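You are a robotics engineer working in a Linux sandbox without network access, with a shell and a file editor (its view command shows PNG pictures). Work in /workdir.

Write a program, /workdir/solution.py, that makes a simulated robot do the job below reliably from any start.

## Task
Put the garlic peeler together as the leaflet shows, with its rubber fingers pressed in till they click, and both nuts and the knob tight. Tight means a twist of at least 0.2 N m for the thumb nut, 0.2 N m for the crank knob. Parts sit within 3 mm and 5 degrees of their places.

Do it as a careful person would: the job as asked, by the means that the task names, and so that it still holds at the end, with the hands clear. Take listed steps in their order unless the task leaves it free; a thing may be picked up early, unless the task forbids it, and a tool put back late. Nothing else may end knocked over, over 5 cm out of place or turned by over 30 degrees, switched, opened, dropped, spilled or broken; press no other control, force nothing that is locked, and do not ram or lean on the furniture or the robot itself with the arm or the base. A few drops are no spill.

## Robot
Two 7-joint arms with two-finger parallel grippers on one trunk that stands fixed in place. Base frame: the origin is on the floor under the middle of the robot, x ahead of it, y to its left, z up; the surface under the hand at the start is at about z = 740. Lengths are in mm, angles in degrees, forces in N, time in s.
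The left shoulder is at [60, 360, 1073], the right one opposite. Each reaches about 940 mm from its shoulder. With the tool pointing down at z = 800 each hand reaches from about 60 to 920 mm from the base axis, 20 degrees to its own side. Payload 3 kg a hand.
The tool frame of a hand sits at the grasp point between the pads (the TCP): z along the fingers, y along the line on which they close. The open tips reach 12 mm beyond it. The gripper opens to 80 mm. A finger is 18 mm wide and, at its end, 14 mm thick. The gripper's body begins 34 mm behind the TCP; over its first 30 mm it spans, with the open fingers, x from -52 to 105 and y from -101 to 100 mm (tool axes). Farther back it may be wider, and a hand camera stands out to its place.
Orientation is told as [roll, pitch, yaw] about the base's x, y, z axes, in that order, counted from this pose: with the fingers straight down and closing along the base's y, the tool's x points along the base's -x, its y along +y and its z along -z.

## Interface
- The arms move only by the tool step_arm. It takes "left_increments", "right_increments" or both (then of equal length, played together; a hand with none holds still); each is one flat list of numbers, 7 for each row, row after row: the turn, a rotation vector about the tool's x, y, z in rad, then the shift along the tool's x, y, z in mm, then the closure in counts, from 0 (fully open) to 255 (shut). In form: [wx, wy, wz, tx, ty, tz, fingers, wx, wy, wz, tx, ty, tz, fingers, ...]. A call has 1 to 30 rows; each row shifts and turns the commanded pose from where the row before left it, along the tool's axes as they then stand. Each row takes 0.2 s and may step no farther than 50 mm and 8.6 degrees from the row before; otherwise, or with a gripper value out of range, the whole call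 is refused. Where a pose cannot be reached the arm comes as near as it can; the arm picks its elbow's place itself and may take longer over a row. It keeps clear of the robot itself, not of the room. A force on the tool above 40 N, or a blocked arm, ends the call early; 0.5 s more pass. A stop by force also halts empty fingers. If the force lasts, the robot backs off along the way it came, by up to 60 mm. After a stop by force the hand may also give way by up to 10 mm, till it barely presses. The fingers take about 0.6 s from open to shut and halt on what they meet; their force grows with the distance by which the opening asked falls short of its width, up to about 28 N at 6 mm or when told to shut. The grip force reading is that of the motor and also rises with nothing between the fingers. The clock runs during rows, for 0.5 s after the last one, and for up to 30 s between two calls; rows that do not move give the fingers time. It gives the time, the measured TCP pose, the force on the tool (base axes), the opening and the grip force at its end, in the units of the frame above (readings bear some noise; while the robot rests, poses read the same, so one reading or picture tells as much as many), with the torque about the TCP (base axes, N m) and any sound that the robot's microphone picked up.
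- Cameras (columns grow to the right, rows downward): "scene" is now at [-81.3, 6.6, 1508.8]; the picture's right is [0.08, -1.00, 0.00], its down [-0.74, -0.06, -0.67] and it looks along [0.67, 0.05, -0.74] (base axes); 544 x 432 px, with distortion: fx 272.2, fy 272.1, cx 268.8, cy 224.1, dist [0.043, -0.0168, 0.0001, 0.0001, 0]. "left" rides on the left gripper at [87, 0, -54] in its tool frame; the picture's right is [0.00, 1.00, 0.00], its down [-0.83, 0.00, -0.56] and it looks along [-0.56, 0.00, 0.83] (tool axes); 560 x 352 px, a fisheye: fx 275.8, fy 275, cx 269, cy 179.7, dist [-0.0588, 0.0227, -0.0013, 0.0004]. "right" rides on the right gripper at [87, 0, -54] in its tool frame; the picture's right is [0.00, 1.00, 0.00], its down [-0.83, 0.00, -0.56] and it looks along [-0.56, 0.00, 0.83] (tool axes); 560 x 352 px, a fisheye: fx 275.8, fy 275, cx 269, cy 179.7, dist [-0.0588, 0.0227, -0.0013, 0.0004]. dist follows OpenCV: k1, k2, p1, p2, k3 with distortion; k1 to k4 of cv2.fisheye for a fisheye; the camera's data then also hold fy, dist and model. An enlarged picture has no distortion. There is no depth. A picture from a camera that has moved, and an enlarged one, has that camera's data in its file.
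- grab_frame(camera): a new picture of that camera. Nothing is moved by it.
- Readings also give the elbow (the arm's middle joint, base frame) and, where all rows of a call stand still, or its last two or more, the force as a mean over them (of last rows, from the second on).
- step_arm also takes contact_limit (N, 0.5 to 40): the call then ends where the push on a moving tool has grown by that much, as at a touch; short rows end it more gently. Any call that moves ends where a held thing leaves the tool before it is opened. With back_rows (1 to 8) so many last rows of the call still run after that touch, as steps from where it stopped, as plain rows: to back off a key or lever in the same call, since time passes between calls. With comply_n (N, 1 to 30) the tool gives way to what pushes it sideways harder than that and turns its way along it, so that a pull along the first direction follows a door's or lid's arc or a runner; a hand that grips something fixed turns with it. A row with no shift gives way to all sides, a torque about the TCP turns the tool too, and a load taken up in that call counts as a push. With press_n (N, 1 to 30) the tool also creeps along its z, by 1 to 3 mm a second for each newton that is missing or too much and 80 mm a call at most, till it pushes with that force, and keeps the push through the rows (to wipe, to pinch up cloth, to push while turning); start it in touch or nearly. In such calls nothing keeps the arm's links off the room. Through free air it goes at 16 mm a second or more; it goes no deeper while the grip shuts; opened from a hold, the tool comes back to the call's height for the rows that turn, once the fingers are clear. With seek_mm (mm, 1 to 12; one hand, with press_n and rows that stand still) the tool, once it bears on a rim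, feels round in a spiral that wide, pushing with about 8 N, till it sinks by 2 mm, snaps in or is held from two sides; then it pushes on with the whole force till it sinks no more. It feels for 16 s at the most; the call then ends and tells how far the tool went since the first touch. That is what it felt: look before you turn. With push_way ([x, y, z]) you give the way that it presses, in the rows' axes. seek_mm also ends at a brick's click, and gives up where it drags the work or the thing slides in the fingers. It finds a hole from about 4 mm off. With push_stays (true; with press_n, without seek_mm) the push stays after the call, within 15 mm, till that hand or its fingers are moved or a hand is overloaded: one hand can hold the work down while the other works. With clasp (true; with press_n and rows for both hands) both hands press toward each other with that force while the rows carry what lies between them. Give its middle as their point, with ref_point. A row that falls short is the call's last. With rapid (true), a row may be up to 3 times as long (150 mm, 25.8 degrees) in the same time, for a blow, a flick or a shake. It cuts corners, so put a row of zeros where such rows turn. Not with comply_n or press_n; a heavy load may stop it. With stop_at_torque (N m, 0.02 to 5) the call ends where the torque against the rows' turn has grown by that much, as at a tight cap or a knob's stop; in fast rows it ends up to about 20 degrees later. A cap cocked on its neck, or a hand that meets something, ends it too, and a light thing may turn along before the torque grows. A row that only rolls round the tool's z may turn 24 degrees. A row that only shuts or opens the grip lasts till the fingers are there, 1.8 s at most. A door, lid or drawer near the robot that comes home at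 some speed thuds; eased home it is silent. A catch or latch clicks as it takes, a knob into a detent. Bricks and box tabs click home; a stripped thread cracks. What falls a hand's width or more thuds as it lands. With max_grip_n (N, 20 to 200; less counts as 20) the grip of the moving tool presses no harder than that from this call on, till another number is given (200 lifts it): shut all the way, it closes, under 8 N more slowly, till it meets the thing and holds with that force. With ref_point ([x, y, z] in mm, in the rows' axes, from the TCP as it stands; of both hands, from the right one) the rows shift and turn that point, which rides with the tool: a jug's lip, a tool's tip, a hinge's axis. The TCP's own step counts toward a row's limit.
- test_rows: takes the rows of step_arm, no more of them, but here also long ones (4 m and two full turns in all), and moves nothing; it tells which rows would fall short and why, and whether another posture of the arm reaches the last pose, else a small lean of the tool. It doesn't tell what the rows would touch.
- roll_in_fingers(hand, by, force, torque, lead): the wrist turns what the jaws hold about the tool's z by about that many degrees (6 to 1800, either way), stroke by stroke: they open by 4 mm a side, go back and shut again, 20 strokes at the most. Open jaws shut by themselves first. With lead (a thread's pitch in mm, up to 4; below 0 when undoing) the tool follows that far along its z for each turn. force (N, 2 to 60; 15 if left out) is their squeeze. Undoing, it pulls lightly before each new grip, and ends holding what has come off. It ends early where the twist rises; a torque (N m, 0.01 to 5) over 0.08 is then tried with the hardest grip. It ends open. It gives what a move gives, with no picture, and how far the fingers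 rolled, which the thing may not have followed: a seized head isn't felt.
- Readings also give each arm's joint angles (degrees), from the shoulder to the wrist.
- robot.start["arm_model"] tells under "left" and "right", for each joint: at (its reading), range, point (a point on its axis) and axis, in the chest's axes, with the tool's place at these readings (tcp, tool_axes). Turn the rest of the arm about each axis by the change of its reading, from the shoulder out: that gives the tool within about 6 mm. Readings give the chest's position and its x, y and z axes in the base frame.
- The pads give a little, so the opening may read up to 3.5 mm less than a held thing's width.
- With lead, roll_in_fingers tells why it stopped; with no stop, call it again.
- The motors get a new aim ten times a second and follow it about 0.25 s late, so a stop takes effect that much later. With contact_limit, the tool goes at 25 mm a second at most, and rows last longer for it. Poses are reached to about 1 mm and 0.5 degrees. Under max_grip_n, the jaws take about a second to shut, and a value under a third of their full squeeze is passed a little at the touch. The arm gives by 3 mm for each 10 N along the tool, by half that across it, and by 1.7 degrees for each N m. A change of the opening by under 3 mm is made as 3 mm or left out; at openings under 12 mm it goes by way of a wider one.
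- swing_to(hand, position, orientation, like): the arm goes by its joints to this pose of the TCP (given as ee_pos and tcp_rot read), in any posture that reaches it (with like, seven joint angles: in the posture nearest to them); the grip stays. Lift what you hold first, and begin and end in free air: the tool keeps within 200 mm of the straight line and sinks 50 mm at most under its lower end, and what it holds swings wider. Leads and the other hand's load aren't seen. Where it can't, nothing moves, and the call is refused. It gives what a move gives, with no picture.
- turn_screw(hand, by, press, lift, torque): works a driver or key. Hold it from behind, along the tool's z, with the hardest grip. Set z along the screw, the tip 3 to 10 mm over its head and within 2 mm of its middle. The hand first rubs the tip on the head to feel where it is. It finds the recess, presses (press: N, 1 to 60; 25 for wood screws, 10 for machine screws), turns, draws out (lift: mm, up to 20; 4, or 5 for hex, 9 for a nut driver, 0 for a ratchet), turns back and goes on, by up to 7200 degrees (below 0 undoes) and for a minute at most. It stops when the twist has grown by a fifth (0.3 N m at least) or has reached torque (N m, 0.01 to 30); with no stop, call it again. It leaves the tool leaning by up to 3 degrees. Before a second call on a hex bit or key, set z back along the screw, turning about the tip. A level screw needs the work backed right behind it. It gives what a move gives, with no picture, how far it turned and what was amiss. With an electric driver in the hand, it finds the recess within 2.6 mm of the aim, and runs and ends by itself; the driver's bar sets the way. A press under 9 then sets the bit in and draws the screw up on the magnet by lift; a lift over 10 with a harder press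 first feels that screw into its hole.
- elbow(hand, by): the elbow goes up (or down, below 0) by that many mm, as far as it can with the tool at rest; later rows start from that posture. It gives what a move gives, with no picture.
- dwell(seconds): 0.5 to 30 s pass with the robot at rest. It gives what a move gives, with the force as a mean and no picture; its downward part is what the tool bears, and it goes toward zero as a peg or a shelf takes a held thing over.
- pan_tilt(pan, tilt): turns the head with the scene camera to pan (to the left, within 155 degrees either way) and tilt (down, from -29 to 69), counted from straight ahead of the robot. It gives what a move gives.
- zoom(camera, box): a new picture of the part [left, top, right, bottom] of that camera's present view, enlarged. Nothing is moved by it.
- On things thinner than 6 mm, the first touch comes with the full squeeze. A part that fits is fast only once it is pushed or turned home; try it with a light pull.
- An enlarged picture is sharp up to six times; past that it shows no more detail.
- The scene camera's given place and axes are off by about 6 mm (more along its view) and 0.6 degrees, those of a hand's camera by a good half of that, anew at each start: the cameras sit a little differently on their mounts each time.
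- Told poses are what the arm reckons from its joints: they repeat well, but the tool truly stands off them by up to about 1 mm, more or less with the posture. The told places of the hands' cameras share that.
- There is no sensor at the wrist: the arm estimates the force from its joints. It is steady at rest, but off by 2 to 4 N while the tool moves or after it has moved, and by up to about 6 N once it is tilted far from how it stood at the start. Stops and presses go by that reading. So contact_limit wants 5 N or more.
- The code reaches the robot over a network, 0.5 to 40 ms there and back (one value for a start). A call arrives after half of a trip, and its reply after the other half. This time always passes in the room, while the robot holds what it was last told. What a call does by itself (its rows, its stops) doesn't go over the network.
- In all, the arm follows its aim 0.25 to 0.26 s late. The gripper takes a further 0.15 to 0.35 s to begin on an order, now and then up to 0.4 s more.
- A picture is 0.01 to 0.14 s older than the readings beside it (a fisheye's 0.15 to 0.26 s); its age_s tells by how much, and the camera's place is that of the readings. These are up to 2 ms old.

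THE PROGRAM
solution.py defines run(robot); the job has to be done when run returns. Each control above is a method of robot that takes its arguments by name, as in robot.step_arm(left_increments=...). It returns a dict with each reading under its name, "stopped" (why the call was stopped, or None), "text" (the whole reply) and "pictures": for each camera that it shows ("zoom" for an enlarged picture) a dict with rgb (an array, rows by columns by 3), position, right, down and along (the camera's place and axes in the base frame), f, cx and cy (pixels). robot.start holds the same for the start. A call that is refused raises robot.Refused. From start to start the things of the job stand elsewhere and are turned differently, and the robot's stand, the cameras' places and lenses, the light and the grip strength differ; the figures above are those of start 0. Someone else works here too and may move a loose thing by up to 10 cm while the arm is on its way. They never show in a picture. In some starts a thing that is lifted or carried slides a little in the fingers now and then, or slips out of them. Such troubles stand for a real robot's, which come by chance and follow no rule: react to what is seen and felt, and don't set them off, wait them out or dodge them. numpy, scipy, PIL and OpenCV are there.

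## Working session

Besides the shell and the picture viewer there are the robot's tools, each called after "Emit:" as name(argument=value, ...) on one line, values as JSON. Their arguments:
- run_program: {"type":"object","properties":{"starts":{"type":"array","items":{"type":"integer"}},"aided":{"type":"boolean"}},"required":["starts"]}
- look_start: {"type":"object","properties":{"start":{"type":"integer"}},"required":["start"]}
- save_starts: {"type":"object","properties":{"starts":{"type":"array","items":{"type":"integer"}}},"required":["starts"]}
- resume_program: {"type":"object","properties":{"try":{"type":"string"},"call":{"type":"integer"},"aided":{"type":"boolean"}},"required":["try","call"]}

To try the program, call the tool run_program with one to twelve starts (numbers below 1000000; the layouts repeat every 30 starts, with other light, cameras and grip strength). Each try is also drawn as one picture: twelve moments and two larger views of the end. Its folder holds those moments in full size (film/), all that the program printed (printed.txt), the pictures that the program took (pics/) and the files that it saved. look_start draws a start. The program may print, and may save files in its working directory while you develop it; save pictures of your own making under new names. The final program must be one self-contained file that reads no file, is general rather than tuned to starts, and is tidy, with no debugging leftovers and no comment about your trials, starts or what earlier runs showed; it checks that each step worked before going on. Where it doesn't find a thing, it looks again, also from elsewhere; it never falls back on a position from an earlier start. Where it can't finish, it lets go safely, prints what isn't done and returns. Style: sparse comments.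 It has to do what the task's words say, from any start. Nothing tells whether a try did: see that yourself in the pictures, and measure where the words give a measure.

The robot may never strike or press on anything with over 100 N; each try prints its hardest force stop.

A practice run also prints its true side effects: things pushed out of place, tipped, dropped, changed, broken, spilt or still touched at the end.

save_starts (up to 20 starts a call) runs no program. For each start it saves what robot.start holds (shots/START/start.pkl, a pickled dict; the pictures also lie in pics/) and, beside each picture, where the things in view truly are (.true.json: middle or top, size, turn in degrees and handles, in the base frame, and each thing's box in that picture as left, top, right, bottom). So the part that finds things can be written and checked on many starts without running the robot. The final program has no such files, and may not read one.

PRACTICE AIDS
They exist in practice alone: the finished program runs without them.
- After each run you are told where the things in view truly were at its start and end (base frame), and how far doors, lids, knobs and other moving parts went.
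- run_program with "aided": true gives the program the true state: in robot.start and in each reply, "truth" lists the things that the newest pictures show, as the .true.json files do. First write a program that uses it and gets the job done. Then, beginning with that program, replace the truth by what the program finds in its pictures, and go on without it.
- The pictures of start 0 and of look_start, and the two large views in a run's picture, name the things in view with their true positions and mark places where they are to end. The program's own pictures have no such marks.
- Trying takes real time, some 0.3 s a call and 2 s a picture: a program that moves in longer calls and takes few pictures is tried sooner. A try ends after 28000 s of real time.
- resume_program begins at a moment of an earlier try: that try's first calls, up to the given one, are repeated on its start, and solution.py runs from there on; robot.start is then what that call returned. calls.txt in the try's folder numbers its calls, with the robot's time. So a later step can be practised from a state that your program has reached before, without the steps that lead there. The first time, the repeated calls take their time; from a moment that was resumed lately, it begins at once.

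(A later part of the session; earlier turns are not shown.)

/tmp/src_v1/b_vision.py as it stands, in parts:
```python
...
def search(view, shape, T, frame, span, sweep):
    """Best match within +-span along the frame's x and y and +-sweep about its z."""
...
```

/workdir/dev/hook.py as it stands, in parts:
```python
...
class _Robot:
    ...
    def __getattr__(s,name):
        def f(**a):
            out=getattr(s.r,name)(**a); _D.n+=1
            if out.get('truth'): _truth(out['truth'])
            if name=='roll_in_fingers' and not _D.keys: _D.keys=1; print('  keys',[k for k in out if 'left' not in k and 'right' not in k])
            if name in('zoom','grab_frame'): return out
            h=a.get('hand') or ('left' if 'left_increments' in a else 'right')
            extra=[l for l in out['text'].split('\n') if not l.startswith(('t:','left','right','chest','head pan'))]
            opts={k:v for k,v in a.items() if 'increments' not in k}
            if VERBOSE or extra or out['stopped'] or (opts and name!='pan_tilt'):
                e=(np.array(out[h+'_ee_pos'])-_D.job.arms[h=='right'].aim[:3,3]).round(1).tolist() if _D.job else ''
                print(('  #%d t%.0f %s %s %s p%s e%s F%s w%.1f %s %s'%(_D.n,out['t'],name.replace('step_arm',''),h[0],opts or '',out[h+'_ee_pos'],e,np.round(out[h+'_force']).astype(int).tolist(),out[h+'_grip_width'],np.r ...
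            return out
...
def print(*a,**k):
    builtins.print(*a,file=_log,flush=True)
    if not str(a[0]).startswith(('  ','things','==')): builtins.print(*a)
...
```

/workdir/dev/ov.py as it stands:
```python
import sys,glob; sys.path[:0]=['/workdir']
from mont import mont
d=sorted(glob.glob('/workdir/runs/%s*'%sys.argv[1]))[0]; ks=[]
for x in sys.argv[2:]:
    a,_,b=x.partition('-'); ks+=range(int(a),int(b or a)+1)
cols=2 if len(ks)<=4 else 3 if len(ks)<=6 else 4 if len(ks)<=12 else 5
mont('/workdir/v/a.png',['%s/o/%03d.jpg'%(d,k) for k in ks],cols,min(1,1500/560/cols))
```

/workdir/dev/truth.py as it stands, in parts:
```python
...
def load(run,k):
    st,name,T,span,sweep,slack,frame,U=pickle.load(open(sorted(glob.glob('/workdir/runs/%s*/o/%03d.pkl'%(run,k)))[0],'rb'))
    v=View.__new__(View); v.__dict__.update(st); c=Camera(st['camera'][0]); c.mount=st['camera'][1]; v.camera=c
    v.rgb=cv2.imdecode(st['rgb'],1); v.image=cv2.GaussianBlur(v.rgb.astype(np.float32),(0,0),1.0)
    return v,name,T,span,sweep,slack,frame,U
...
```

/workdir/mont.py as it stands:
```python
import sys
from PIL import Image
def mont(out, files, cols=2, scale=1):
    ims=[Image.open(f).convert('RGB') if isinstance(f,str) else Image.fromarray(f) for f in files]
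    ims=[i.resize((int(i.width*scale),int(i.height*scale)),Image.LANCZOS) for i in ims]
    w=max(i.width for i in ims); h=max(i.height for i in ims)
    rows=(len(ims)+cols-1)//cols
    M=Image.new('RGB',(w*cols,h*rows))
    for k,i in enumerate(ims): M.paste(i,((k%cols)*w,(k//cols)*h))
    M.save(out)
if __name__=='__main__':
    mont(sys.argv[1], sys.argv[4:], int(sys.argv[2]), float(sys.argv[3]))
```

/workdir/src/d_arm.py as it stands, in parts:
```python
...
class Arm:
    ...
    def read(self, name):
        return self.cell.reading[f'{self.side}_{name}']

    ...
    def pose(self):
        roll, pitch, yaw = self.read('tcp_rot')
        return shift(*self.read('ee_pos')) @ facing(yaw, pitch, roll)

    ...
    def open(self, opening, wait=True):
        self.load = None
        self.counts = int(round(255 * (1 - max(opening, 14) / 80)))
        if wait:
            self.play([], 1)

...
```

```bash
cd /workdir; cat > dev/lg.py <<'EOF'
import sys,glob,re
# lg.py RUN_startS [pattern before after]
d=sorted(glob.glob('/workdir/runs/%s'%sys.argv[1]))[0]; L=open(d+'/log.txt').read().split('\n')
def short(l):
    l=re.sub(r'stopped in row (\d+) \(\w+ hand\): the force on the tool changed by as much.*',r'CONTACT@\1',l)
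    l=re.sub(r"'|; the commanded pose.*|push_way.*?\]|calibrate_| lean 0.0",'',l).replace('contact_limit: ','c').replace('share ','')
    return re.sub(' +',' ',l)[:int(sys.argv[5]) if len(sys.argv)>5 else 170]
b,a=(int(x) for x in sys.argv[3:5]) if len(sys.argv)>3 else (0,0)
last=-1
for i,l in enumerate(L):
    if re.search(sys.argv[2],l):
        if (a or b) and i-b>last+1: print('..')
        for k in range(max(i-b,last+1),min(len(L),i+a+1)): print(short(L[k])); last=k
EOF
python dev/lg.py 026_start0 '^==|!!|keys' ; python dev/lg.py 026_start0 '!!.*(pan|gripped|short|crank is not where)' 7 0
```

```text
== step 0 pan call 32 t 66 real 69
 !! Lost(the pan is not where it was) spot:1214 < take:1247 < fetch:1436 < fit:1580
== step 1 rotor call 72 t 136 real 136
== step 2 finger call 110 t 188 real 177
== step 3 finger call 156 t 270 real 266
== step 4 finger call 204 t 352 real 348
== step 5 finger call 251 t 425 real 430
== step 6 finger call 318 t 558 real 551
 !! Lost(the finger could not be gripped) grasp:1261 < g:1709 < take:1248 < set_aside:1344 < fetch:1434 < fit:1580
 !! Lost(the finger could not be gripped) grasp:1261 < g:1709 < take:1248 < set_aside:1344 < fetch:1434 < fit:1580
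== step 7 finger call 431 t 741 real 736
== step 8 shaft call 497 t 865 real 863
 !! Trouble(the left arm falls short) travel:908 < insert:1513 < fit:1582
== step 9 drum call 577 t 986 real 980
== step 10 bar call 599 t 1025 real 1020
== step 11 nut call 638 t 1078 real 1073
 keys [stopped, text, t, chest position, chest axes, head pan, tilt, stops so far, fingers rolled, strokes, truth, pictures]
== step 12 nut call 684 t 1285 real 1439
== step 13 bush call 729 t 1488 real 1827
== step 14 crank call 764 t 1545 real 1964
 !! Lost(the crank is not where it was) spot:1214 < fit:1587
 !! Trouble(a crank is not to be seen) fetch:1427 < fit:1580
 !! Trouble(a crank is not to be seen) fetch:1427 < fit:1580
 !! Trouble(a crank is not to be seen) fetch:1427 < fit:1580
 !! Trouble(a crank is not to be seen) fetch:1427 < fit:1580
 !! Trouble(a crank is not to be seen) fetch:1427 < fit:1580
 !! Trouble(a crank is not to be seen) fetch:1427 < fit:1580
..
 calib right misfit 0.09 [-0.45 1.23 -4.74] [-0.01 -0.27 0.08] [ 491.1 -185.1 739.7] yaw -90.0
 calib scene misfit 0.28 [-4.95 1.22 0.91] [ 0.04 -0.27 -0.47] [475.4 266.7 740. ] yaw 15.9
 > things [(leaflet, [841, -77]), (base, [712, 97]), (bar, [579, 18]), (rails, [579, 18]), (block, [491, -185]), (shaft, [491, -247]), (rotor, [472, 275]), (pan, [809, 33
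== step 0 pan call 32 t 66 real 69
 [10] l spot pan 0.87 d[ 1.2 0.1 -0.5] r[-0. -0. -0.] -> [810.6 339.5 739.5] yaw -4.7
 TRUTH {name: skin pan, centre: [866.0, 263.0, 751.0], yaw: -99.0, tilt: 0, foot_top_z: [740.0, 762.0]}
 [11] l spot pan 0.04 d[-2.8 6. -0.1] r[ 0. 0. -0.] -> [807.8 345.5 739.4] yaw -64.7
 !! Lost(the pan is not where it was) spot:1214 < take:1247 < fetch:1436 < fit:1580
..
 [69] l spot finger 0.94 d[-1.6 0.4 0.2] r[-0. 0. 0.2] -> [ 573.8 -138.9 748.3] yaw -142.8 lean 92.2
 [70] l spot finger 0.24 d[-5.7 -2.2 -0.1] r[ 0. -0. -5.2] -> [ 536.8 -164.1 748. ] yaw 31.7 lean 92.2
 #321 t570 elbow l {hand: left by: 400} p[582.5 -142.7 867.8] e[-0.0 -0.5 0.0] F[-1 -1 0] w30.1 [59 44 -16 88 0 45 69] 
 [71] l spot finger 0.82 d[-1.1 -0.6 0.1] r[-0. 0. 0.1] -> [ 572.6 -139.4 748.5] yaw -142.7 lean 92.2
 both 0.74 d[ 1.5 0.6 -0.9] -> [ 574.1 -138.7 747.5] yaw -142.5 lean 92.2
 #325 t575 l {c9} p[551.7 -155.5 754.5] e[-0.2 0.3 0.3] F[0 1 0] w30.1 
 TRUTH {name: rubber finger, centre: [562.0, -151.0, 747.0], yaw: 134.0, tilt: 92, foot_top_z: [739.0, 756.0]}
 !! Lost(the finger could not be gripped) grasp:1261 < g:1709 < take:1248 < set_aside:1344 < fetch:1434 < fit:1580
..
 [72] r spot drum 0.96 d[-1. 0.8 0.4] r[-0. -0. 0.] -> [ 667.3 -199.2 740.4] yaw 3.7
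 #345 t606 elbow r {hand: right by: 400} p[658.2 -200.1 898.2] e[-0.2 0.5 0.2] F[1 -1 2] w31.1 [-10 24 25 120 -24 28 25] 
 [73] r spot finger 0.94 d[-0.5 0.7 0.7] r[-0. 0. 0.] -> [ 580.7 -142.8 748.8] yaw -158.4 lean 92.2
 [74] r spot finger 0.50 d[-6.3 -1.5 1.1] r[ 0. -0. -0.6] -> [ 537.6 -159.5 749.3] yaw 21.0 lean 92.2
 [75] r spot finger 0.79 d[-1. -0.3 -0.2] r[-0. 0. 0.] -> [ 579.6 -143. 748.7] yaw -158.4 lean 92.2
 both 0.59 d[ 1.5 0.3 -0.9] -> [ 581.1 -142.7 747.8] yaw -158.2 lean 92.2
 #352 t616 r {c9} p[555.2 -153.2 755.6] e[-0.5 0.1 0.0] F[0 -1 2] w31.1 
 !! Lost(the finger could not be gripped) grasp:1261 < g:1709 < take:1248 < set_aside:1344 < fetch:1434 < fit:1580
..
 #517 t894 l {c9} p[489.7 -245.8 805.4] e[-0.2 0.1 -0.5] F[-2 2 0] w24.1 
 > grasp shaft [ 490. -246. 747.] w11.5/14.0 cost 0.0 gap 28.0
 [105] l check_hold shaft 0.46 d[-2. 0.1 0. ] r[ 0.6 2.4 -0.2] -> [ 489.7 -244.6 786.5] yaw -150.2 lean 2.6
 [106] l check_hold shaft 0.44 d[ 6.4 14. 0. ] r[0.6 0.1 9.4] -> [ 487.7 -247.7 773.3] yaw -150.7 lean 9.3
 TRUTH {name: drive shaft, centre: [717.0, 90.0, 858.0], yaw: -16.0, tilt: 2, foot_top_z: [813.0, 902.0]}
 [107] l spot rotor 0.95 d[ 0.3 -0.1 -0.7] r[ 0. -0. 0.2] -> [711.4 96.3 764.3] yaw -78.2
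 #528 t909 l p[711.3 97.2 876.3] e[1.4 -0.4 2.1] F[-2 1 3] w10.5 stops so far: 1 the hardest at 63 N | stopped in row 2 (left hand): the force on the tool passed its limi
 !! Trouble(the left arm falls short) travel:908 < insert:1513 < fit:1582
..
 #789 t1585 l {c20} p[711.9 93.5 863.1] e[0.3 0.5 17.7] F[-1 0 2] w25.5 stops so far: 1 the hardest at 63 N | CONTACT@8
 > pressed True snap False left [ 0.4 0.4 -0. ] tilt 0.3 F[-1.3, 0.0, 2.5]
 TRUTH {name: peeler crank, centre: [718.0, 63.0, 872.0], yaw: -79.0, tilt: 5, foot_top_z: [844.0, 900.0]}
 #790 t1586 l p[711.9 93.5 863.0] e[0.0 0.0 -0.1] F[-1 0 2] w37.4 stops so far: 1 the hardest at 63 N
 #791 t1587 l p[711.9 93.1 883.1] e[0.0 -0.4 0.0] F[0 0 2] w37.4 stops so far: 1 the hardest at 63 N
 #792 t1588 l p[711.6 93.4 907.6] e[-0.3 -0.1 -0.5] F[-2 0 0] w37.4 stops so far: 1 the hardest at 63 N
 [150] l spot crank 0.42 d[-0.8 6.6 0.6] r[-0. 0. -0.3] -> [710.3 103.6 850.6] yaw -78.7
 !! Lost(the crank is not where it was) spot:1214 < fit:1587
```

```bash
cd /workdir; sed -i "s/l.startswith(('t:','left','right','chest','head pan'))/l.startswith(('t:','left','right','chest','head pan','stops so far'))/" dev/hook.py; sed -i "s/    l=re.sub(r\"'|;/    l=re.sub(r'stops so far: \\\\d+ the hardest at \\\\d+ N( \\\\| )?','',l)\n&/" dev/lg.py; for s in 0 3 5 13; do echo "--- $s"; python dev/lg.py 026_start$s '> (grasp|lower|pressed|twist|put)|!!|seek_mm' 0 0 150 | grep -v "not to be seen" | sed 's/pressed True snap/pr/; s/cost/c/; s/ F\[.*//' | tr '\n' ';' | sed 's/; > grasp/\n/g; s/; >/;/g' ; echo; done
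```

```text
--- 0
 !! Lost(the pan is not where it was) spot:1214 < take:1247 < fetch:1436 < fit:1580
 pan [866. 262. 739.] w3.5/1.5 c 0.0 gap 23.0; lower left [0.7 0.1 0.4] tilt 0.2; pr False left [0.7 0.1 0.4] tilt 0.2
 rotor [472. 275. 740.] w28.0/28.0 c 0.0 gap 28.0; lower left [ 0.1 -0.3 -0.2] tilt 0.3; pr False left [ 0. -0.4 -0.3] tilt 0.2
 finger [455. -36. 748.] w13.3/14.0 c 0.0 gap 15.4; lower left [ 0.1 0.4 -0.2] tilt 0.1; pr True left [ 1.2 -1.6 -3.3] tilt 0.2
 finger [433. 55. 748.] w13.3/14.0 c 0.0 gap 9.3; lower left [0.7 0.5 0.4] tilt 0.1; pr True left [ 2.7 -0.1 -2.9] tilt 0.3
 finger [ 405. -102. 748.] w13.3/14.0 c 0.0 gap 5.5; lower left [ 0.2 0.6 -0.4] tilt 0.1; pr True left [ 4.7 0.4 -2.7] tilt 0.0
 finger [ 442. -156. 749.] w37.4/40.0 c 2.7 gap 5.3; lower left [ 0.8 -0.4 0.6] tilt 0.1; put down at [480. -50. 748.]
 finger [479. -50. 748.] w13.3/14.0 c 0.0 gap 18.5; lower left [ 0.4 -0.2 -0.2] tilt 0.4; pr True left [ 3.7 1. -3.3] tilt 0.9; !! Lost(the finger could not be gripped) grasp:1261 < g:1709 < take:1248 < set_aside:1344 < fetch:1434 < fit:1580; !! Lost(the finger could not be gripped) grasp:1261 < g:1709 < take:1248 < set_aside:1344 < fetch:1434 < fit:1580
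 finger [ 584. -151. 748.] w12.2/15.0 c 1.2 gap 5.0; lower left [-0.5 -0.4 -0.7] tilt 0.1; put down at [500. -0. 748.]
 finger [500. -0. 748.] w13.3/14.0 c 0.0 gap 6.1; lower left [ 0.5 0.3 -0.1] tilt 0.1; pr True left [ 1.4 -2.7 -2.6] tilt 0.6
 finger [ 454. -334. 748.] w37.8/40.0 c 1.2 gap 28.0; lower left [-0.2 -0.2 -0.6] tilt 0.4; put down at [460. 0. 748.]
 finger [462. -1. 748.] w13.3/14.0 c 0.0 gap 5.9; lower left [-0.6 0. 5.3] tilt 0.3; pr True left [-1.8 0.5 -1.2] tilt 0.5
 shaft [ 490. -246. 747.] w11.5/14.0 c 0.0 gap 28.0; !! Trouble(the left arm falls short) travel:908 < insert:1513 < fit:1582; lower left [-0.4 -0.4 17.4] tilt 0.0; put down at [ 490. -246. 747.]
 shaft [ 489. -247. 746.] w13.6/14.0 c 0.0 gap 28.0; lower left [-0. -0.2 13.1] tilt 0.5; #572 t980 l {press_n: 20 seek_mm: 3 } p[711.7 96.2 844.3] e[0.1 0.0 -13.1]; pr False left [ 1.6 -0.6 -0.1] tilt 0.2
 drum [ 667. -199. 741.] w3.5/4.7 c 0.0 gap 28.0; lower left [-1.2 -0.4 4.9] tilt 0.2; pr False left [-1.2 -0.4 4.9] tilt 0.2
 bar [578. 18. 752.] w37.8/38.0 c 1.0 gap 9.7; lower left [ 0.2 -0.1 0.6] tilt 0.2; pr False left [ 0.2 -0.1 0.6] tilt 0.2
 nut [413. -38. 740.] w26.9/27.0 c 0.0 gap 28.0; lower left [ 0.4 -0.3 8.1] tilt 0.5; pr False left [ 0.4 -0.3 8.1] tilt 0.5; twist 0.41; twist 0.27
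 nut [709. -79. 740.] w26.9/27.0 c 0.0 gap 2.6; lower left [-0.5 -0.3 7.9] tilt 0.4; pr False left [-0.5 -0.3 7.9] tilt 0.4; twist 0.42; twist 0.45
 bush [432. 161. 740.] w26.9/28.0 c 0.0 gap 28.0; lower left [ 0.1 -0.2 8.5] tilt 0.4; #759 t1538 l {press_n: 28 seek_mm: 3 } p[710.1 97.8 854.4] e[-0.2 0.6 -10.0]; pr False left [-0.2 0.3 -1.5] tilt 0.2
 crank [480. 477. 739.] w25.5/25.2 c 0.0 gap 28.0; lower left [0.5 0.3 0.1] tilt 0.3; pr False left [ 0.4 0.4 -0. ] tilt 0.3; !! Lost(the crank is not where it was) spot:1214 < fit:1587;
--- 3
 > grasp pan [570. 386. 740.] w4.2/1.5 c 0.0 gap 23.1; lower left [0.2 0.1 1. ] tilt 0.2; pr False left [0.2 0.1 1. ] tilt 0.2
 rotor [404. 391. 740.] w28.0/28.0 c 0.0 gap 28.0; lower left [ 0. -0.5 0. ] tilt 0.2; pr False left [ 0. -0.5 -0.1] tilt 0.1
 finger [313. 20. 748.] w13.4/14.0 c 0.0 gap 25.1; lower left [ 0.4 -0.3 0.2] tilt 0.3; pr True left [ 1.8 -0.9 -5.1] tilt 0.2
 finger [ 460. -127. 749.] w13.4/14.0 c 0.0 gap 12.3; lower left [-0.1 0.6 -1.2] tilt 0.2; pr True left [ 2.1 2.6 -3.6] tilt 0.1
 finger [466. -51. 749.] w13.2/14.0 c 0.0 gap 2.7; lower left [-0.1 0.1 -0.5] tilt 0.2; pr True left [ 3.1 1.5 -5. ] tilt 0.4
 finger [314. -68. 748.] w13.4/14.0 c 0.0 gap 3.6; lower left [-0.3 -0.1 -0.5] tilt 0.1; pr True left [ 1. -0.8 -4.4] tilt 0.5
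 finger [352. 214. 749.] w13.4/14.0 c 0.0 gap 11.6; lower left [ 0.1 -0. -0.2] tilt 0.3; pr True left [ 1.6 0.7 -4.8] tilt 0.7
 finger [673. 21. 749.] w37.5/40.0 c 2.4 gap 4.5; lower left [ 0.2 -0.1 0.9] tilt 0.0; put down at [494. -14. 748.]
 finger [494. -16. 749.] w13.4/14.0 c 0.0 gap 5.2; lower left [0.7 0.3 0.4] tilt 0.4; pr True left [ 0.5 -0.6 -2.4] tilt 0.6
 shaft [ 391. -146. 746.] w13.4/14.0 c 0.0 gap 28.0; lower left [ 0.1 -0.3 0.6] tilt 0.1; pr False left [ 1.3 -1.5 -0.1] tilt 0.7
 drum [ 613. -144. 741.] w3.4/4.7 c 0.0 gap 28.0; lower left [0.3 1. 1.1] tilt 0.3; pr False left [0.3 1. 1.1] tilt 0.3
 bar [447. 161. 752.] w37.8/38.0 c 2.0 gap 5.6; lower left [0.2 0.4 1.2] tilt 0.3; put down at [540. -30. 740.]
 bar [540. -28. 740.] w37.8/38.0 c 0.6 gap 18.5; lower left [ 0.4 0.4 10.4] tilt 0.7; #516 t889 l {press_n: 12 seek_mm: 3 } p[604.6 161.0 847.3] e[-0.1 0.4 -10.3]; pr False left [-0.1 0.2 0.1] tilt 1.9
 nut [304. 219. 741.] w26.9/27.0 c 0.0 gap 28.0; lower left [-0.2 -0.1 0.7] tilt 0.2; put down at [480. 0. 740.]
 nut [479. 1. 740.] w26.9/27.0 c 0.0 gap 23.5; lower left [-0.2 -0.4 8.2] tilt 0.0; pr False left [-0.2 -0.4 8.2] tilt 0.0; twist 0.40; twist 0.57
 nut [372. 260. 740.] w26.9/27.0 c 0.0 gap 28.0; lower left [-0.4 -0.6 8. ] tilt 0.2; pr False left [-0.4 -0.6 8. ] tilt 0.2; twist 0.40; twist 0.34; !! Trouble(the right arm falls short) travel:908 < measure:1226 < take:1239 < fetch:1436 < fit:1580; !! Trouble(the right arm falls short) travel:908 < measure:1226 < take:1239 < fetch:1436 < fit:1580; !! Trouble(the right arm falls short) travel:908 < measure:1226 < take:1239 < fetch:1436 < fit:1580; !! Trouble(the right arm falls short) travel:908 < measure:1226 < take:1239 < fetch:1436 < fit:1580; !! Trouble(the right arm falls short) travel:908 < measure:1226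 < take:1239 < fetch:1436 < fit:1580; !! Trouble(the right arm falls short) travel:908 < measure:1226 < take:1239 < fetch:1436 < fit:1580; !! Trouble(the right arm falls short) travel:908 < measure:1226 < take:1239 < fetch:1436 < fit:1580;
--- 5
 > grasp pan [683. 394. 740.] w3.0/1.5 c 0.0 gap 18.3; lower left [ 0.6 -0.2 0.4] tilt 0.1; pr False left [ 0.6 -0.2 0.4] tilt 0.1
 rotor [489. 340. 740.] w27.8/28.0 c 0.0 gap 28.0; lower left [-0.1 -0.7 -0.1] tilt 0.1; pr False left [ 0. -0.7 -0.1] tilt 0.1
 finger [368. 72. 748.] w13.2/14.0 c 0.0 gap 28.0; lower left [ 0.3 -0.1 0.1] tilt 0.1; pr True left [ 2.4 -0.6 -6.1] tilt 0.2
 finger [ 473. -306. 749.] w13.2/14.0 c 0.0 gap 28.0; lower left [ 0.3 -0.2 -0.2] tilt 0.3; pr True left [ 1.8 -0.6 -5.7] tilt 0.3
 finger [474. 55. 749.] w13.2/14.0 c 0.0 gap 8.3; lower left [ 0.3 -0.1 -0.4] tilt 0.2; pr True left [ 4.3 -0.5 -5.4] tilt 0.8
 finger [ 396. -127. 748.] w13.2/14.0 c 0.0 gap 7.0; lower left [0. 0.7 0. ] tilt 0.1; pr True left [ 2.8 0.7 -4.6] tilt 0.1
 finger [ 537. -238. 749.] w13.2/14.0 c 0.0 gap 1.1; lower left [0.1 0.6 0.6] tilt 0.1; pr True left [ 1.3 1.5 -6.7] tilt 0.4
 finger [613. -61. 748.] w37.8/40.0 c 0.3 gap 17.3; lower left [ 0. -0.2 0.5] tilt 0.2; put down at [494. 16. 748.]
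 finger [494. 14. 749.] w13.2/14.0 c 0.0 gap 9.6; lower left [-0.8 -0.9 -0.3] tilt 0.2; pr True left [ 0.7 -3.3 -5. ] tilt 0.9
 shaft [ 491. -196. 746.] w13.5/14.0 c 0.0 gap 28.0; lower left [-0.4 -0.1 0.6] tilt 0.2; pr False left [ 0.8 -0.7 -0.2] tilt 0.3
 bar [548. 111. 753.] w37.8/38.0 c 0.0 gap 4.4; lower left [1.2 0.5 0.9] tilt 0.1; put down at [510. 240. 740.]
 drum [ 770. -119. 740.] w3.5/4.7 c 0.0 gap 10.7; lower left [0.2 0.3 0.4] tilt 0.2; pr False left [0.2 0.3 0.4] tilt 0.2
 bar [514. 243. 740.] w37.8/38.0 c 0.0 gap 26.8; lower left [ 1.1 -0.7 0.2] tilt 0.2; pr False left [ 0.9 -0.6 0.2] tilt 0.2
 nut [428. -3. 740.] w27.0/27.0 c 0.0 gap 25.9; lower left [-0.4 -0. 7.9] tilt 0.3; pr False left [-0.4 -0. 7.9] tilt 0.3; twist 0.24; twist 0.41; twist 0.44
 nut [ 651. -224. 741.] w27.0/27.0 c 0.0 gap 28.0; lower left [-0.2 0.5 8.7] tilt 0.4; pr False left [-0.2 0.5 8.7] tilt 0.4; twist 0.16; twist 0.21; twist 0.35; twist 0.30
 bush [491. 103. 740.] w27.0/28.0 c 0.0 gap 28.0; !! Trouble(the bush does not go in) insert:1526 < fit:1582; lower left [-0.1 0.7 0.1] tilt 0.2; put down at [491. 103. 740.]
 bush [491. 104. 740.] w27.0/28.0 c 0.0 gap 28.0; !! Trouble(the bush does not go in) insert:1526 < fit:1582; lower left [ 0.2 -0. -0.1] tilt 0.3; put down at [491. 104. 740.]
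 bush [491. 105. 740.] w27.0/28.0 c 0.0 gap 28.0; lower left [ 0.3 -0.2 4.5] tilt 0.1; #727 t1490 l {press_n: 28 seek_mm: 3 } p[700.0 109.8 854.2] e[0.0 0.6 -5.8]; pr False left [ 0.1 0.5 -1.3] tilt 0.5
 crank [452. 465. 740.] w25.4/25.2 c 0.0 gap 28.0; lower left [-0.1 0.1 0.4] tilt 0.3; pr False left [ 0.4 -0.2 0.2] tilt 0.1; !! Lost(the crank is not where it was) spot:1214 < fit:1587;
--- 13
 > grasp pan [546. 337. 740.] w2.7/1.5 c 0.0 gap 23.6; lower left [0.7 0.3 0.8] tilt 0.3; pr False left [0.7 0.3 0.8] tilt 0.3
 rotor [340. 298. 740.] w27.9/28.0 c 0.0 gap 28.0; lower left [ 0.3 0.5 -0.2] tilt 0.3; pr False left [ 0.2 0.5 -0.3] tilt 0.2
 finger [ 287. -285. 748.] w13.3/14.0 c 0.0 gap 25.8; lower left [ 0.9 0.7 -0.5] tilt 0.3; pr True left [ 1.9 3.2 -7.7] tilt 0.5
 finger [285. 7. 748.] w13.3/14.0 c 0.0 gap 16.2; lower left [ 0.4 -0.1 -0.5] tilt 0.3; pr True left [ 2.1 -2.5 -6.4] tilt 0.6
 finger [ 294. -103. 748.] w13.3/14.0 c 0.0 gap 2.7; lower left [ 0.2 -0.1 -0.7] tilt 0.5; pr True left [ 1.2 0.8 -6. ] tilt 0.6
 finger [303. -64. 748.] w13.3/14.0 c 0.0 gap 23.7; lower left [0.1 0.4 0.3] tilt 0.4; pr True left [ 2.8 0.2 -6.5] tilt 1.1
 finger [262. -26. 748.] w13.3/14.0 c 0.0 gap 24.9; lower left [1. 0.7 0. ] tilt 0.4; pr True left [ 1.4 3.5 -7.9] tilt 0.4
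 finger [ 357. -307. 748.] w12.9/15.0 c 0.0 gap 8.8; lower left [-0.2 -0.2 0.2] tilt 0.1; put down at [450. -40. 748.]
 finger [451. -40. 749.] w13.3/14.0 c 0.0 gap 8.4; lower left [-0.4 0.3 -0. ] tilt 0.3; pr True left [ 0.6 0.2 -9.7] tilt 0.4
 shaft [ 383. -241. 746.] w13.3/14.0 c 0.0 gap 28.0; lower left [-0.2 0. 0.7] tilt 0.1; pr False left [-0.1 -1.1 0.4] tilt 0.3
 drum [ 552. -179. 742.] w3.7/4.7 c 0.0 gap 28.0; lower left [-1.9 -0.1 4.1] tilt 0.3; pr False left [-1.9 -0.1 4.1] tilt 0.3
 bar [388. 57. 752.] w37.7/38.0 c 0.0 gap 18.2; lower left [0.1 0.3 0.1] tilt 0.2; pr False left [ 0.3 0.6 -0. ] tilt 0.1
 nut [292. 158. 740.] w26.9/27.0 c 0.0 gap 28.0; lower left [-0.1 0.1 8.2] tilt 0.1; pr False left [-0.1 0.1 8.2] tilt 0.1; twist 0.30; twist 0.43
 nut [591. 220. 740.] w26.9/27.0 c 0.0 gap 12.7; lower left [ 0.2 -0.1 8.2] tilt 0.1; pr False left [ 0.2 -0.1 8.2] tilt 0.1; twist 0.44; twist 0.41
 bush [318. 88. 740.] w26.5/28.0 c 0.0 gap 28.0; lower left [ 0.7 -0.2 8.6] tilt 0.3; #633 t1301 r {press_n: 28 seek_mm: 3 } p[576.0 38.2 854.4] e[0.0 0.3 -9.4]; pr False left [ 0.7 0.2 -0.8] tilt 0.5
 crank [381. 459. 740.] w25.5/25.2 c 0.0 gap 28.0; lower left [ 0.5 0.4 11. ] tilt 0.1; #662 t1354 l {press_n: 20 seek_mm: 3 } p[572.8 36.7 864.5] e[-1.1 0.0 -9.0]; pr False left [ 0.6 -0. 1.2] tilt 1.1; !! Lost(the crank is not where it was) spot:1214 < fit:1587;
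```

```bash
cd /workdir; grep -h "heard" runs/026_start*/log.txt | sed 's/stops so far[^|]*|//' | cut -c1-130 | head -40 | awk '{print $1,$3,$5,$9,$10,$11,$12,$13,$14,$15,$16,$17,$18,$19,$20}' | head -30; python dev/lg.py 026_start0 'share 0.82 d\[-1.1 -0.6|share 0.79 d\[-1.  -0.3' 0 3; grep -n "TRUTH.*finger" runs/026_start0/log.txt | sed -n 14,30p | cut -c1-160; python dev/lg.py 026_start3 'falls short..\) ' 4 0 | head -12;  python dev/lg.py 026_start5 '!!.*bush does not' 4 0 | head -8
```

```text
#151 l 30} e[0.8 -1.5 18.4] F[-10 1 30] w13.3 heard: snap   
#200 l 30} e[3.2 -0.4 19.6] F[-3 -1 3] w13.3 heard: snap | stopped in
#246 r 30} e[4.3 -0.0 19.3] F[-2 -7 31] w13.3 heard: snap   
#314 l 30} e[2.8 1.1 19.6] F[-2 -1 3] w12.9 heard: snap | stopped in
#427 l 30} e[1.1 -2.4 19.9] F[0 0 3] w12.9 heard: snap | stopped in
#493 l 30} e[-1.4 0.5 14.5] F[-5 0 4] w12.9 heard: snap | stopped in
#139 r 30} e[2.6 2.9 14.3] F[-5 -1 27] w13.6 heard: snap   
#182 l 30} e[2.2 -2.6 15.6] F[-6 6 31] w13.6 heard: snap   
#229 r 30} e[1.6 1.3 15.4] F[-7 -4 28] w13.9 heard: snap   
#279 r 30} e[2.7 -0.0 15.8] F[-2 1 3] w13.3 heard: snap | stopped in
#326 r 30} e[1.4 3.4 13.4] F[-8 -1 26] w13.6 heard: snap   
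#395 r 30} e[0.4 0.7 12.7] F[-9 -4 28] w13.9 heard: snap   
#137 l 30} e[2.4 -0.8 16.9] F[-2 3 2] w13.2 heard: snap | stopped in
#183 r 30} e[2.1 2.0 18.1] F[-4 -5 28] w13.2 heard: snap   
#231 r 30} e[2.5 1.8 17.3] F[-4 -7 26] w13.2 heard: snap   
#281 r 30} e[0.7 -0.9 18.3] F[0 0 0] w13.2 heard: snap | stopped in
#328 l 30} e[1.6 0.7 18.0] F[-3 0 6] w13.4 heard: snap | stopped in
#392 l 30} e[0.2 0.0 19.9] F[2 -1 2] w13.2 heard: snap | stopped in
#128 l 30} e[2.9 -0.5 15.7] F[-7 2 30] w13.5 heard: snap   
#177 l 30} e[2.2 -1.2 16.5] F[-8 1 30] w13.2 heard: snap   
#224 l 30} e[4.0 -0.1 17.1] F[-4 -1 6] w13.2 heard: snap | stopped in
#264 r 30} e[3.0 -0.0 17.3] F[-3 -7 31] w13.2 heard: snap   
#308 l 30} e[0.9 0.8 13.7] F[-3 2 7] w13.2 heard: snap | stopped in
#370 l 30} e[1.0 -3.3 17.6] F[-2 -1 7] w13.5 heard: snap | stopped in
..
 [71] l spot finger 0.82 d[-1.1 -0.6 0.1] r[-0. 0. 0.1] -> [ 572.6 -139.4 748.5] yaw -142.7 lean 92.2
 both 0.74 d[ 1.5 0.6 -0.9] -> [ 574.1 -138.7 747.5] yaw -142.5 lean 92.2
 #325 t575 l {c9} p[551.7 -155.5 754.5] e[-0.2 0.3 0.3] F[0 1 0] w30.1 
 TRUTH {name: rubber finger, centre: [562.0, -151.0, 747.0], yaw: 134.0, tilt: 92, foot_top_z: [739.0, 756.0]}
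..
 [75] r spot finger 0.79 d[-1. -0.3 -0.2] r[-0. 0. 0.] -> [ 579.6 -143. 748.7] yaw -158.4 lean 92.2
 both 0.59 d[ 1.5 0.3 -0.9] -> [ 581.1 -142.7 747.8] yaw -158.2 lean 92.2
 #352 t616 r {c9} p[555.2 -153.2 755.6] e[-0.5 0.1 0.0] F[0 -1 2] w31.1 
 !! Lost(the finger could not be gripped) grasp:1261 < g:1709 < take:1248 < set_aside:1344 < fetch:1434 < fit:1580
163:  TRUTH {'name': 'rubber finger', 'centre': [700.0, 84.0, 843.0], 'yaw': -138.0, 'tilt': 0, 'foot_top_z': [823.0, 863.0]}
168:  TRUTH {'name': 'rubber finger', 'centre': [718.0, 57.0, 790.0], 'yaw': 50.0, 'tilt': 3, 'foot_top_z': [769.0, 810.0]}
171:  TRUTH {'name': 'rubber finger', 'centre': [706.0, 137.0, 787.0], 'yaw': -133.0, 'tilt': 0, 'foot_top_z': [767.0, 807.0]}
180:  TRUTH {'name': 'rubber finger', 'centre': [562.0, -151.0, 747.0], 'yaw': 134.0, 'tilt': 92, 'foot_top_z': [739.0, 756.0]}
204:  TRUTH {'name': 'rubber finger', 'centre': [564.0, -153.0, 748.0], 'yaw': 98.0, 'tilt': 91, 'foot_top_z': [737.0, 759.0]}
206:  TRUTH {'name': 'rubber finger', 'centre': [479.0, 0.0, 778.0], 'yaw': 92.0, 'tilt': 91, 'foot_top_z': [767.0, 789.0]}
209:  TRUTH {'name': 'rubber finger', 'centre': [479.0, 0.0, 747.0], 'yaw': 93.0, 'tilt': 92, 'foot_top_z': [736.0, 758.0]}
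230:  TRUTH {'name': 'rubber finger', 'centre': [703.0, 136.0, 789.0], 'yaw': -130.0, 'tilt': 3, 'foot_top_z': [769.0, 810.0]}
233:  TRUTH {'name': 'rubber finger', 'centre': [681.0, 70.0, 787.0], 'yaw': -77.0, 'tilt': 0, 'foot_top_z': [767.0, 807.0]}
265:  TRUTH {'name': 'rubber finger', 'centre': [750.0, 85.0, 790.0], 'yaw': -46.0, 'tilt': 3, 'foot_top_z': [769.0, 810.0]}
268:  TRUTH {'name': 'rubber finger', 'centre': [673.0, 109.0, 787.0], 'yaw': -37.0, 'tilt': 0, 'foot_top_z': [767.0, 807.0]}
269:  TRUTH {'name': 'rubber finger', 'centre': [742.0, 125.0, 787.0], 'yaw': -121.0, 'tilt': 0, 'foot_top_z': [767.0, 807.0]}
..
 both 0.89 d[ 0.1 -0.3 -0.3] -> [490.9 103.4 739.7] yaw -75.6
 #653 t1379 l {c9} p[491.5 102.9 762.3] e[0.8 -0.1 -0.6] F[0 -1 0] w38.3 
 > grasp bush [491. 103. 740.] w27.0/28.0 cost 0.0 gap 28.0
 [125] l check_hold bush 0.99 d[-0.2 1.1 -0.2] r[ 0.3 0. -0.1] -> [491.2 103.7 779.7] yaw -75.5 lean 0.6
 !! Trouble(the bush does not go in) insert:1526 < fit:1582
..
 both 0.95 d[0.1 0. 0. ] -> [490.9 104.4 739.8] yaw -75.6
```

```bash
cd /workdir; python dev/ov.py 026_start0 71 72 73 75 105 106 149 150
```

```text
(no output)
```

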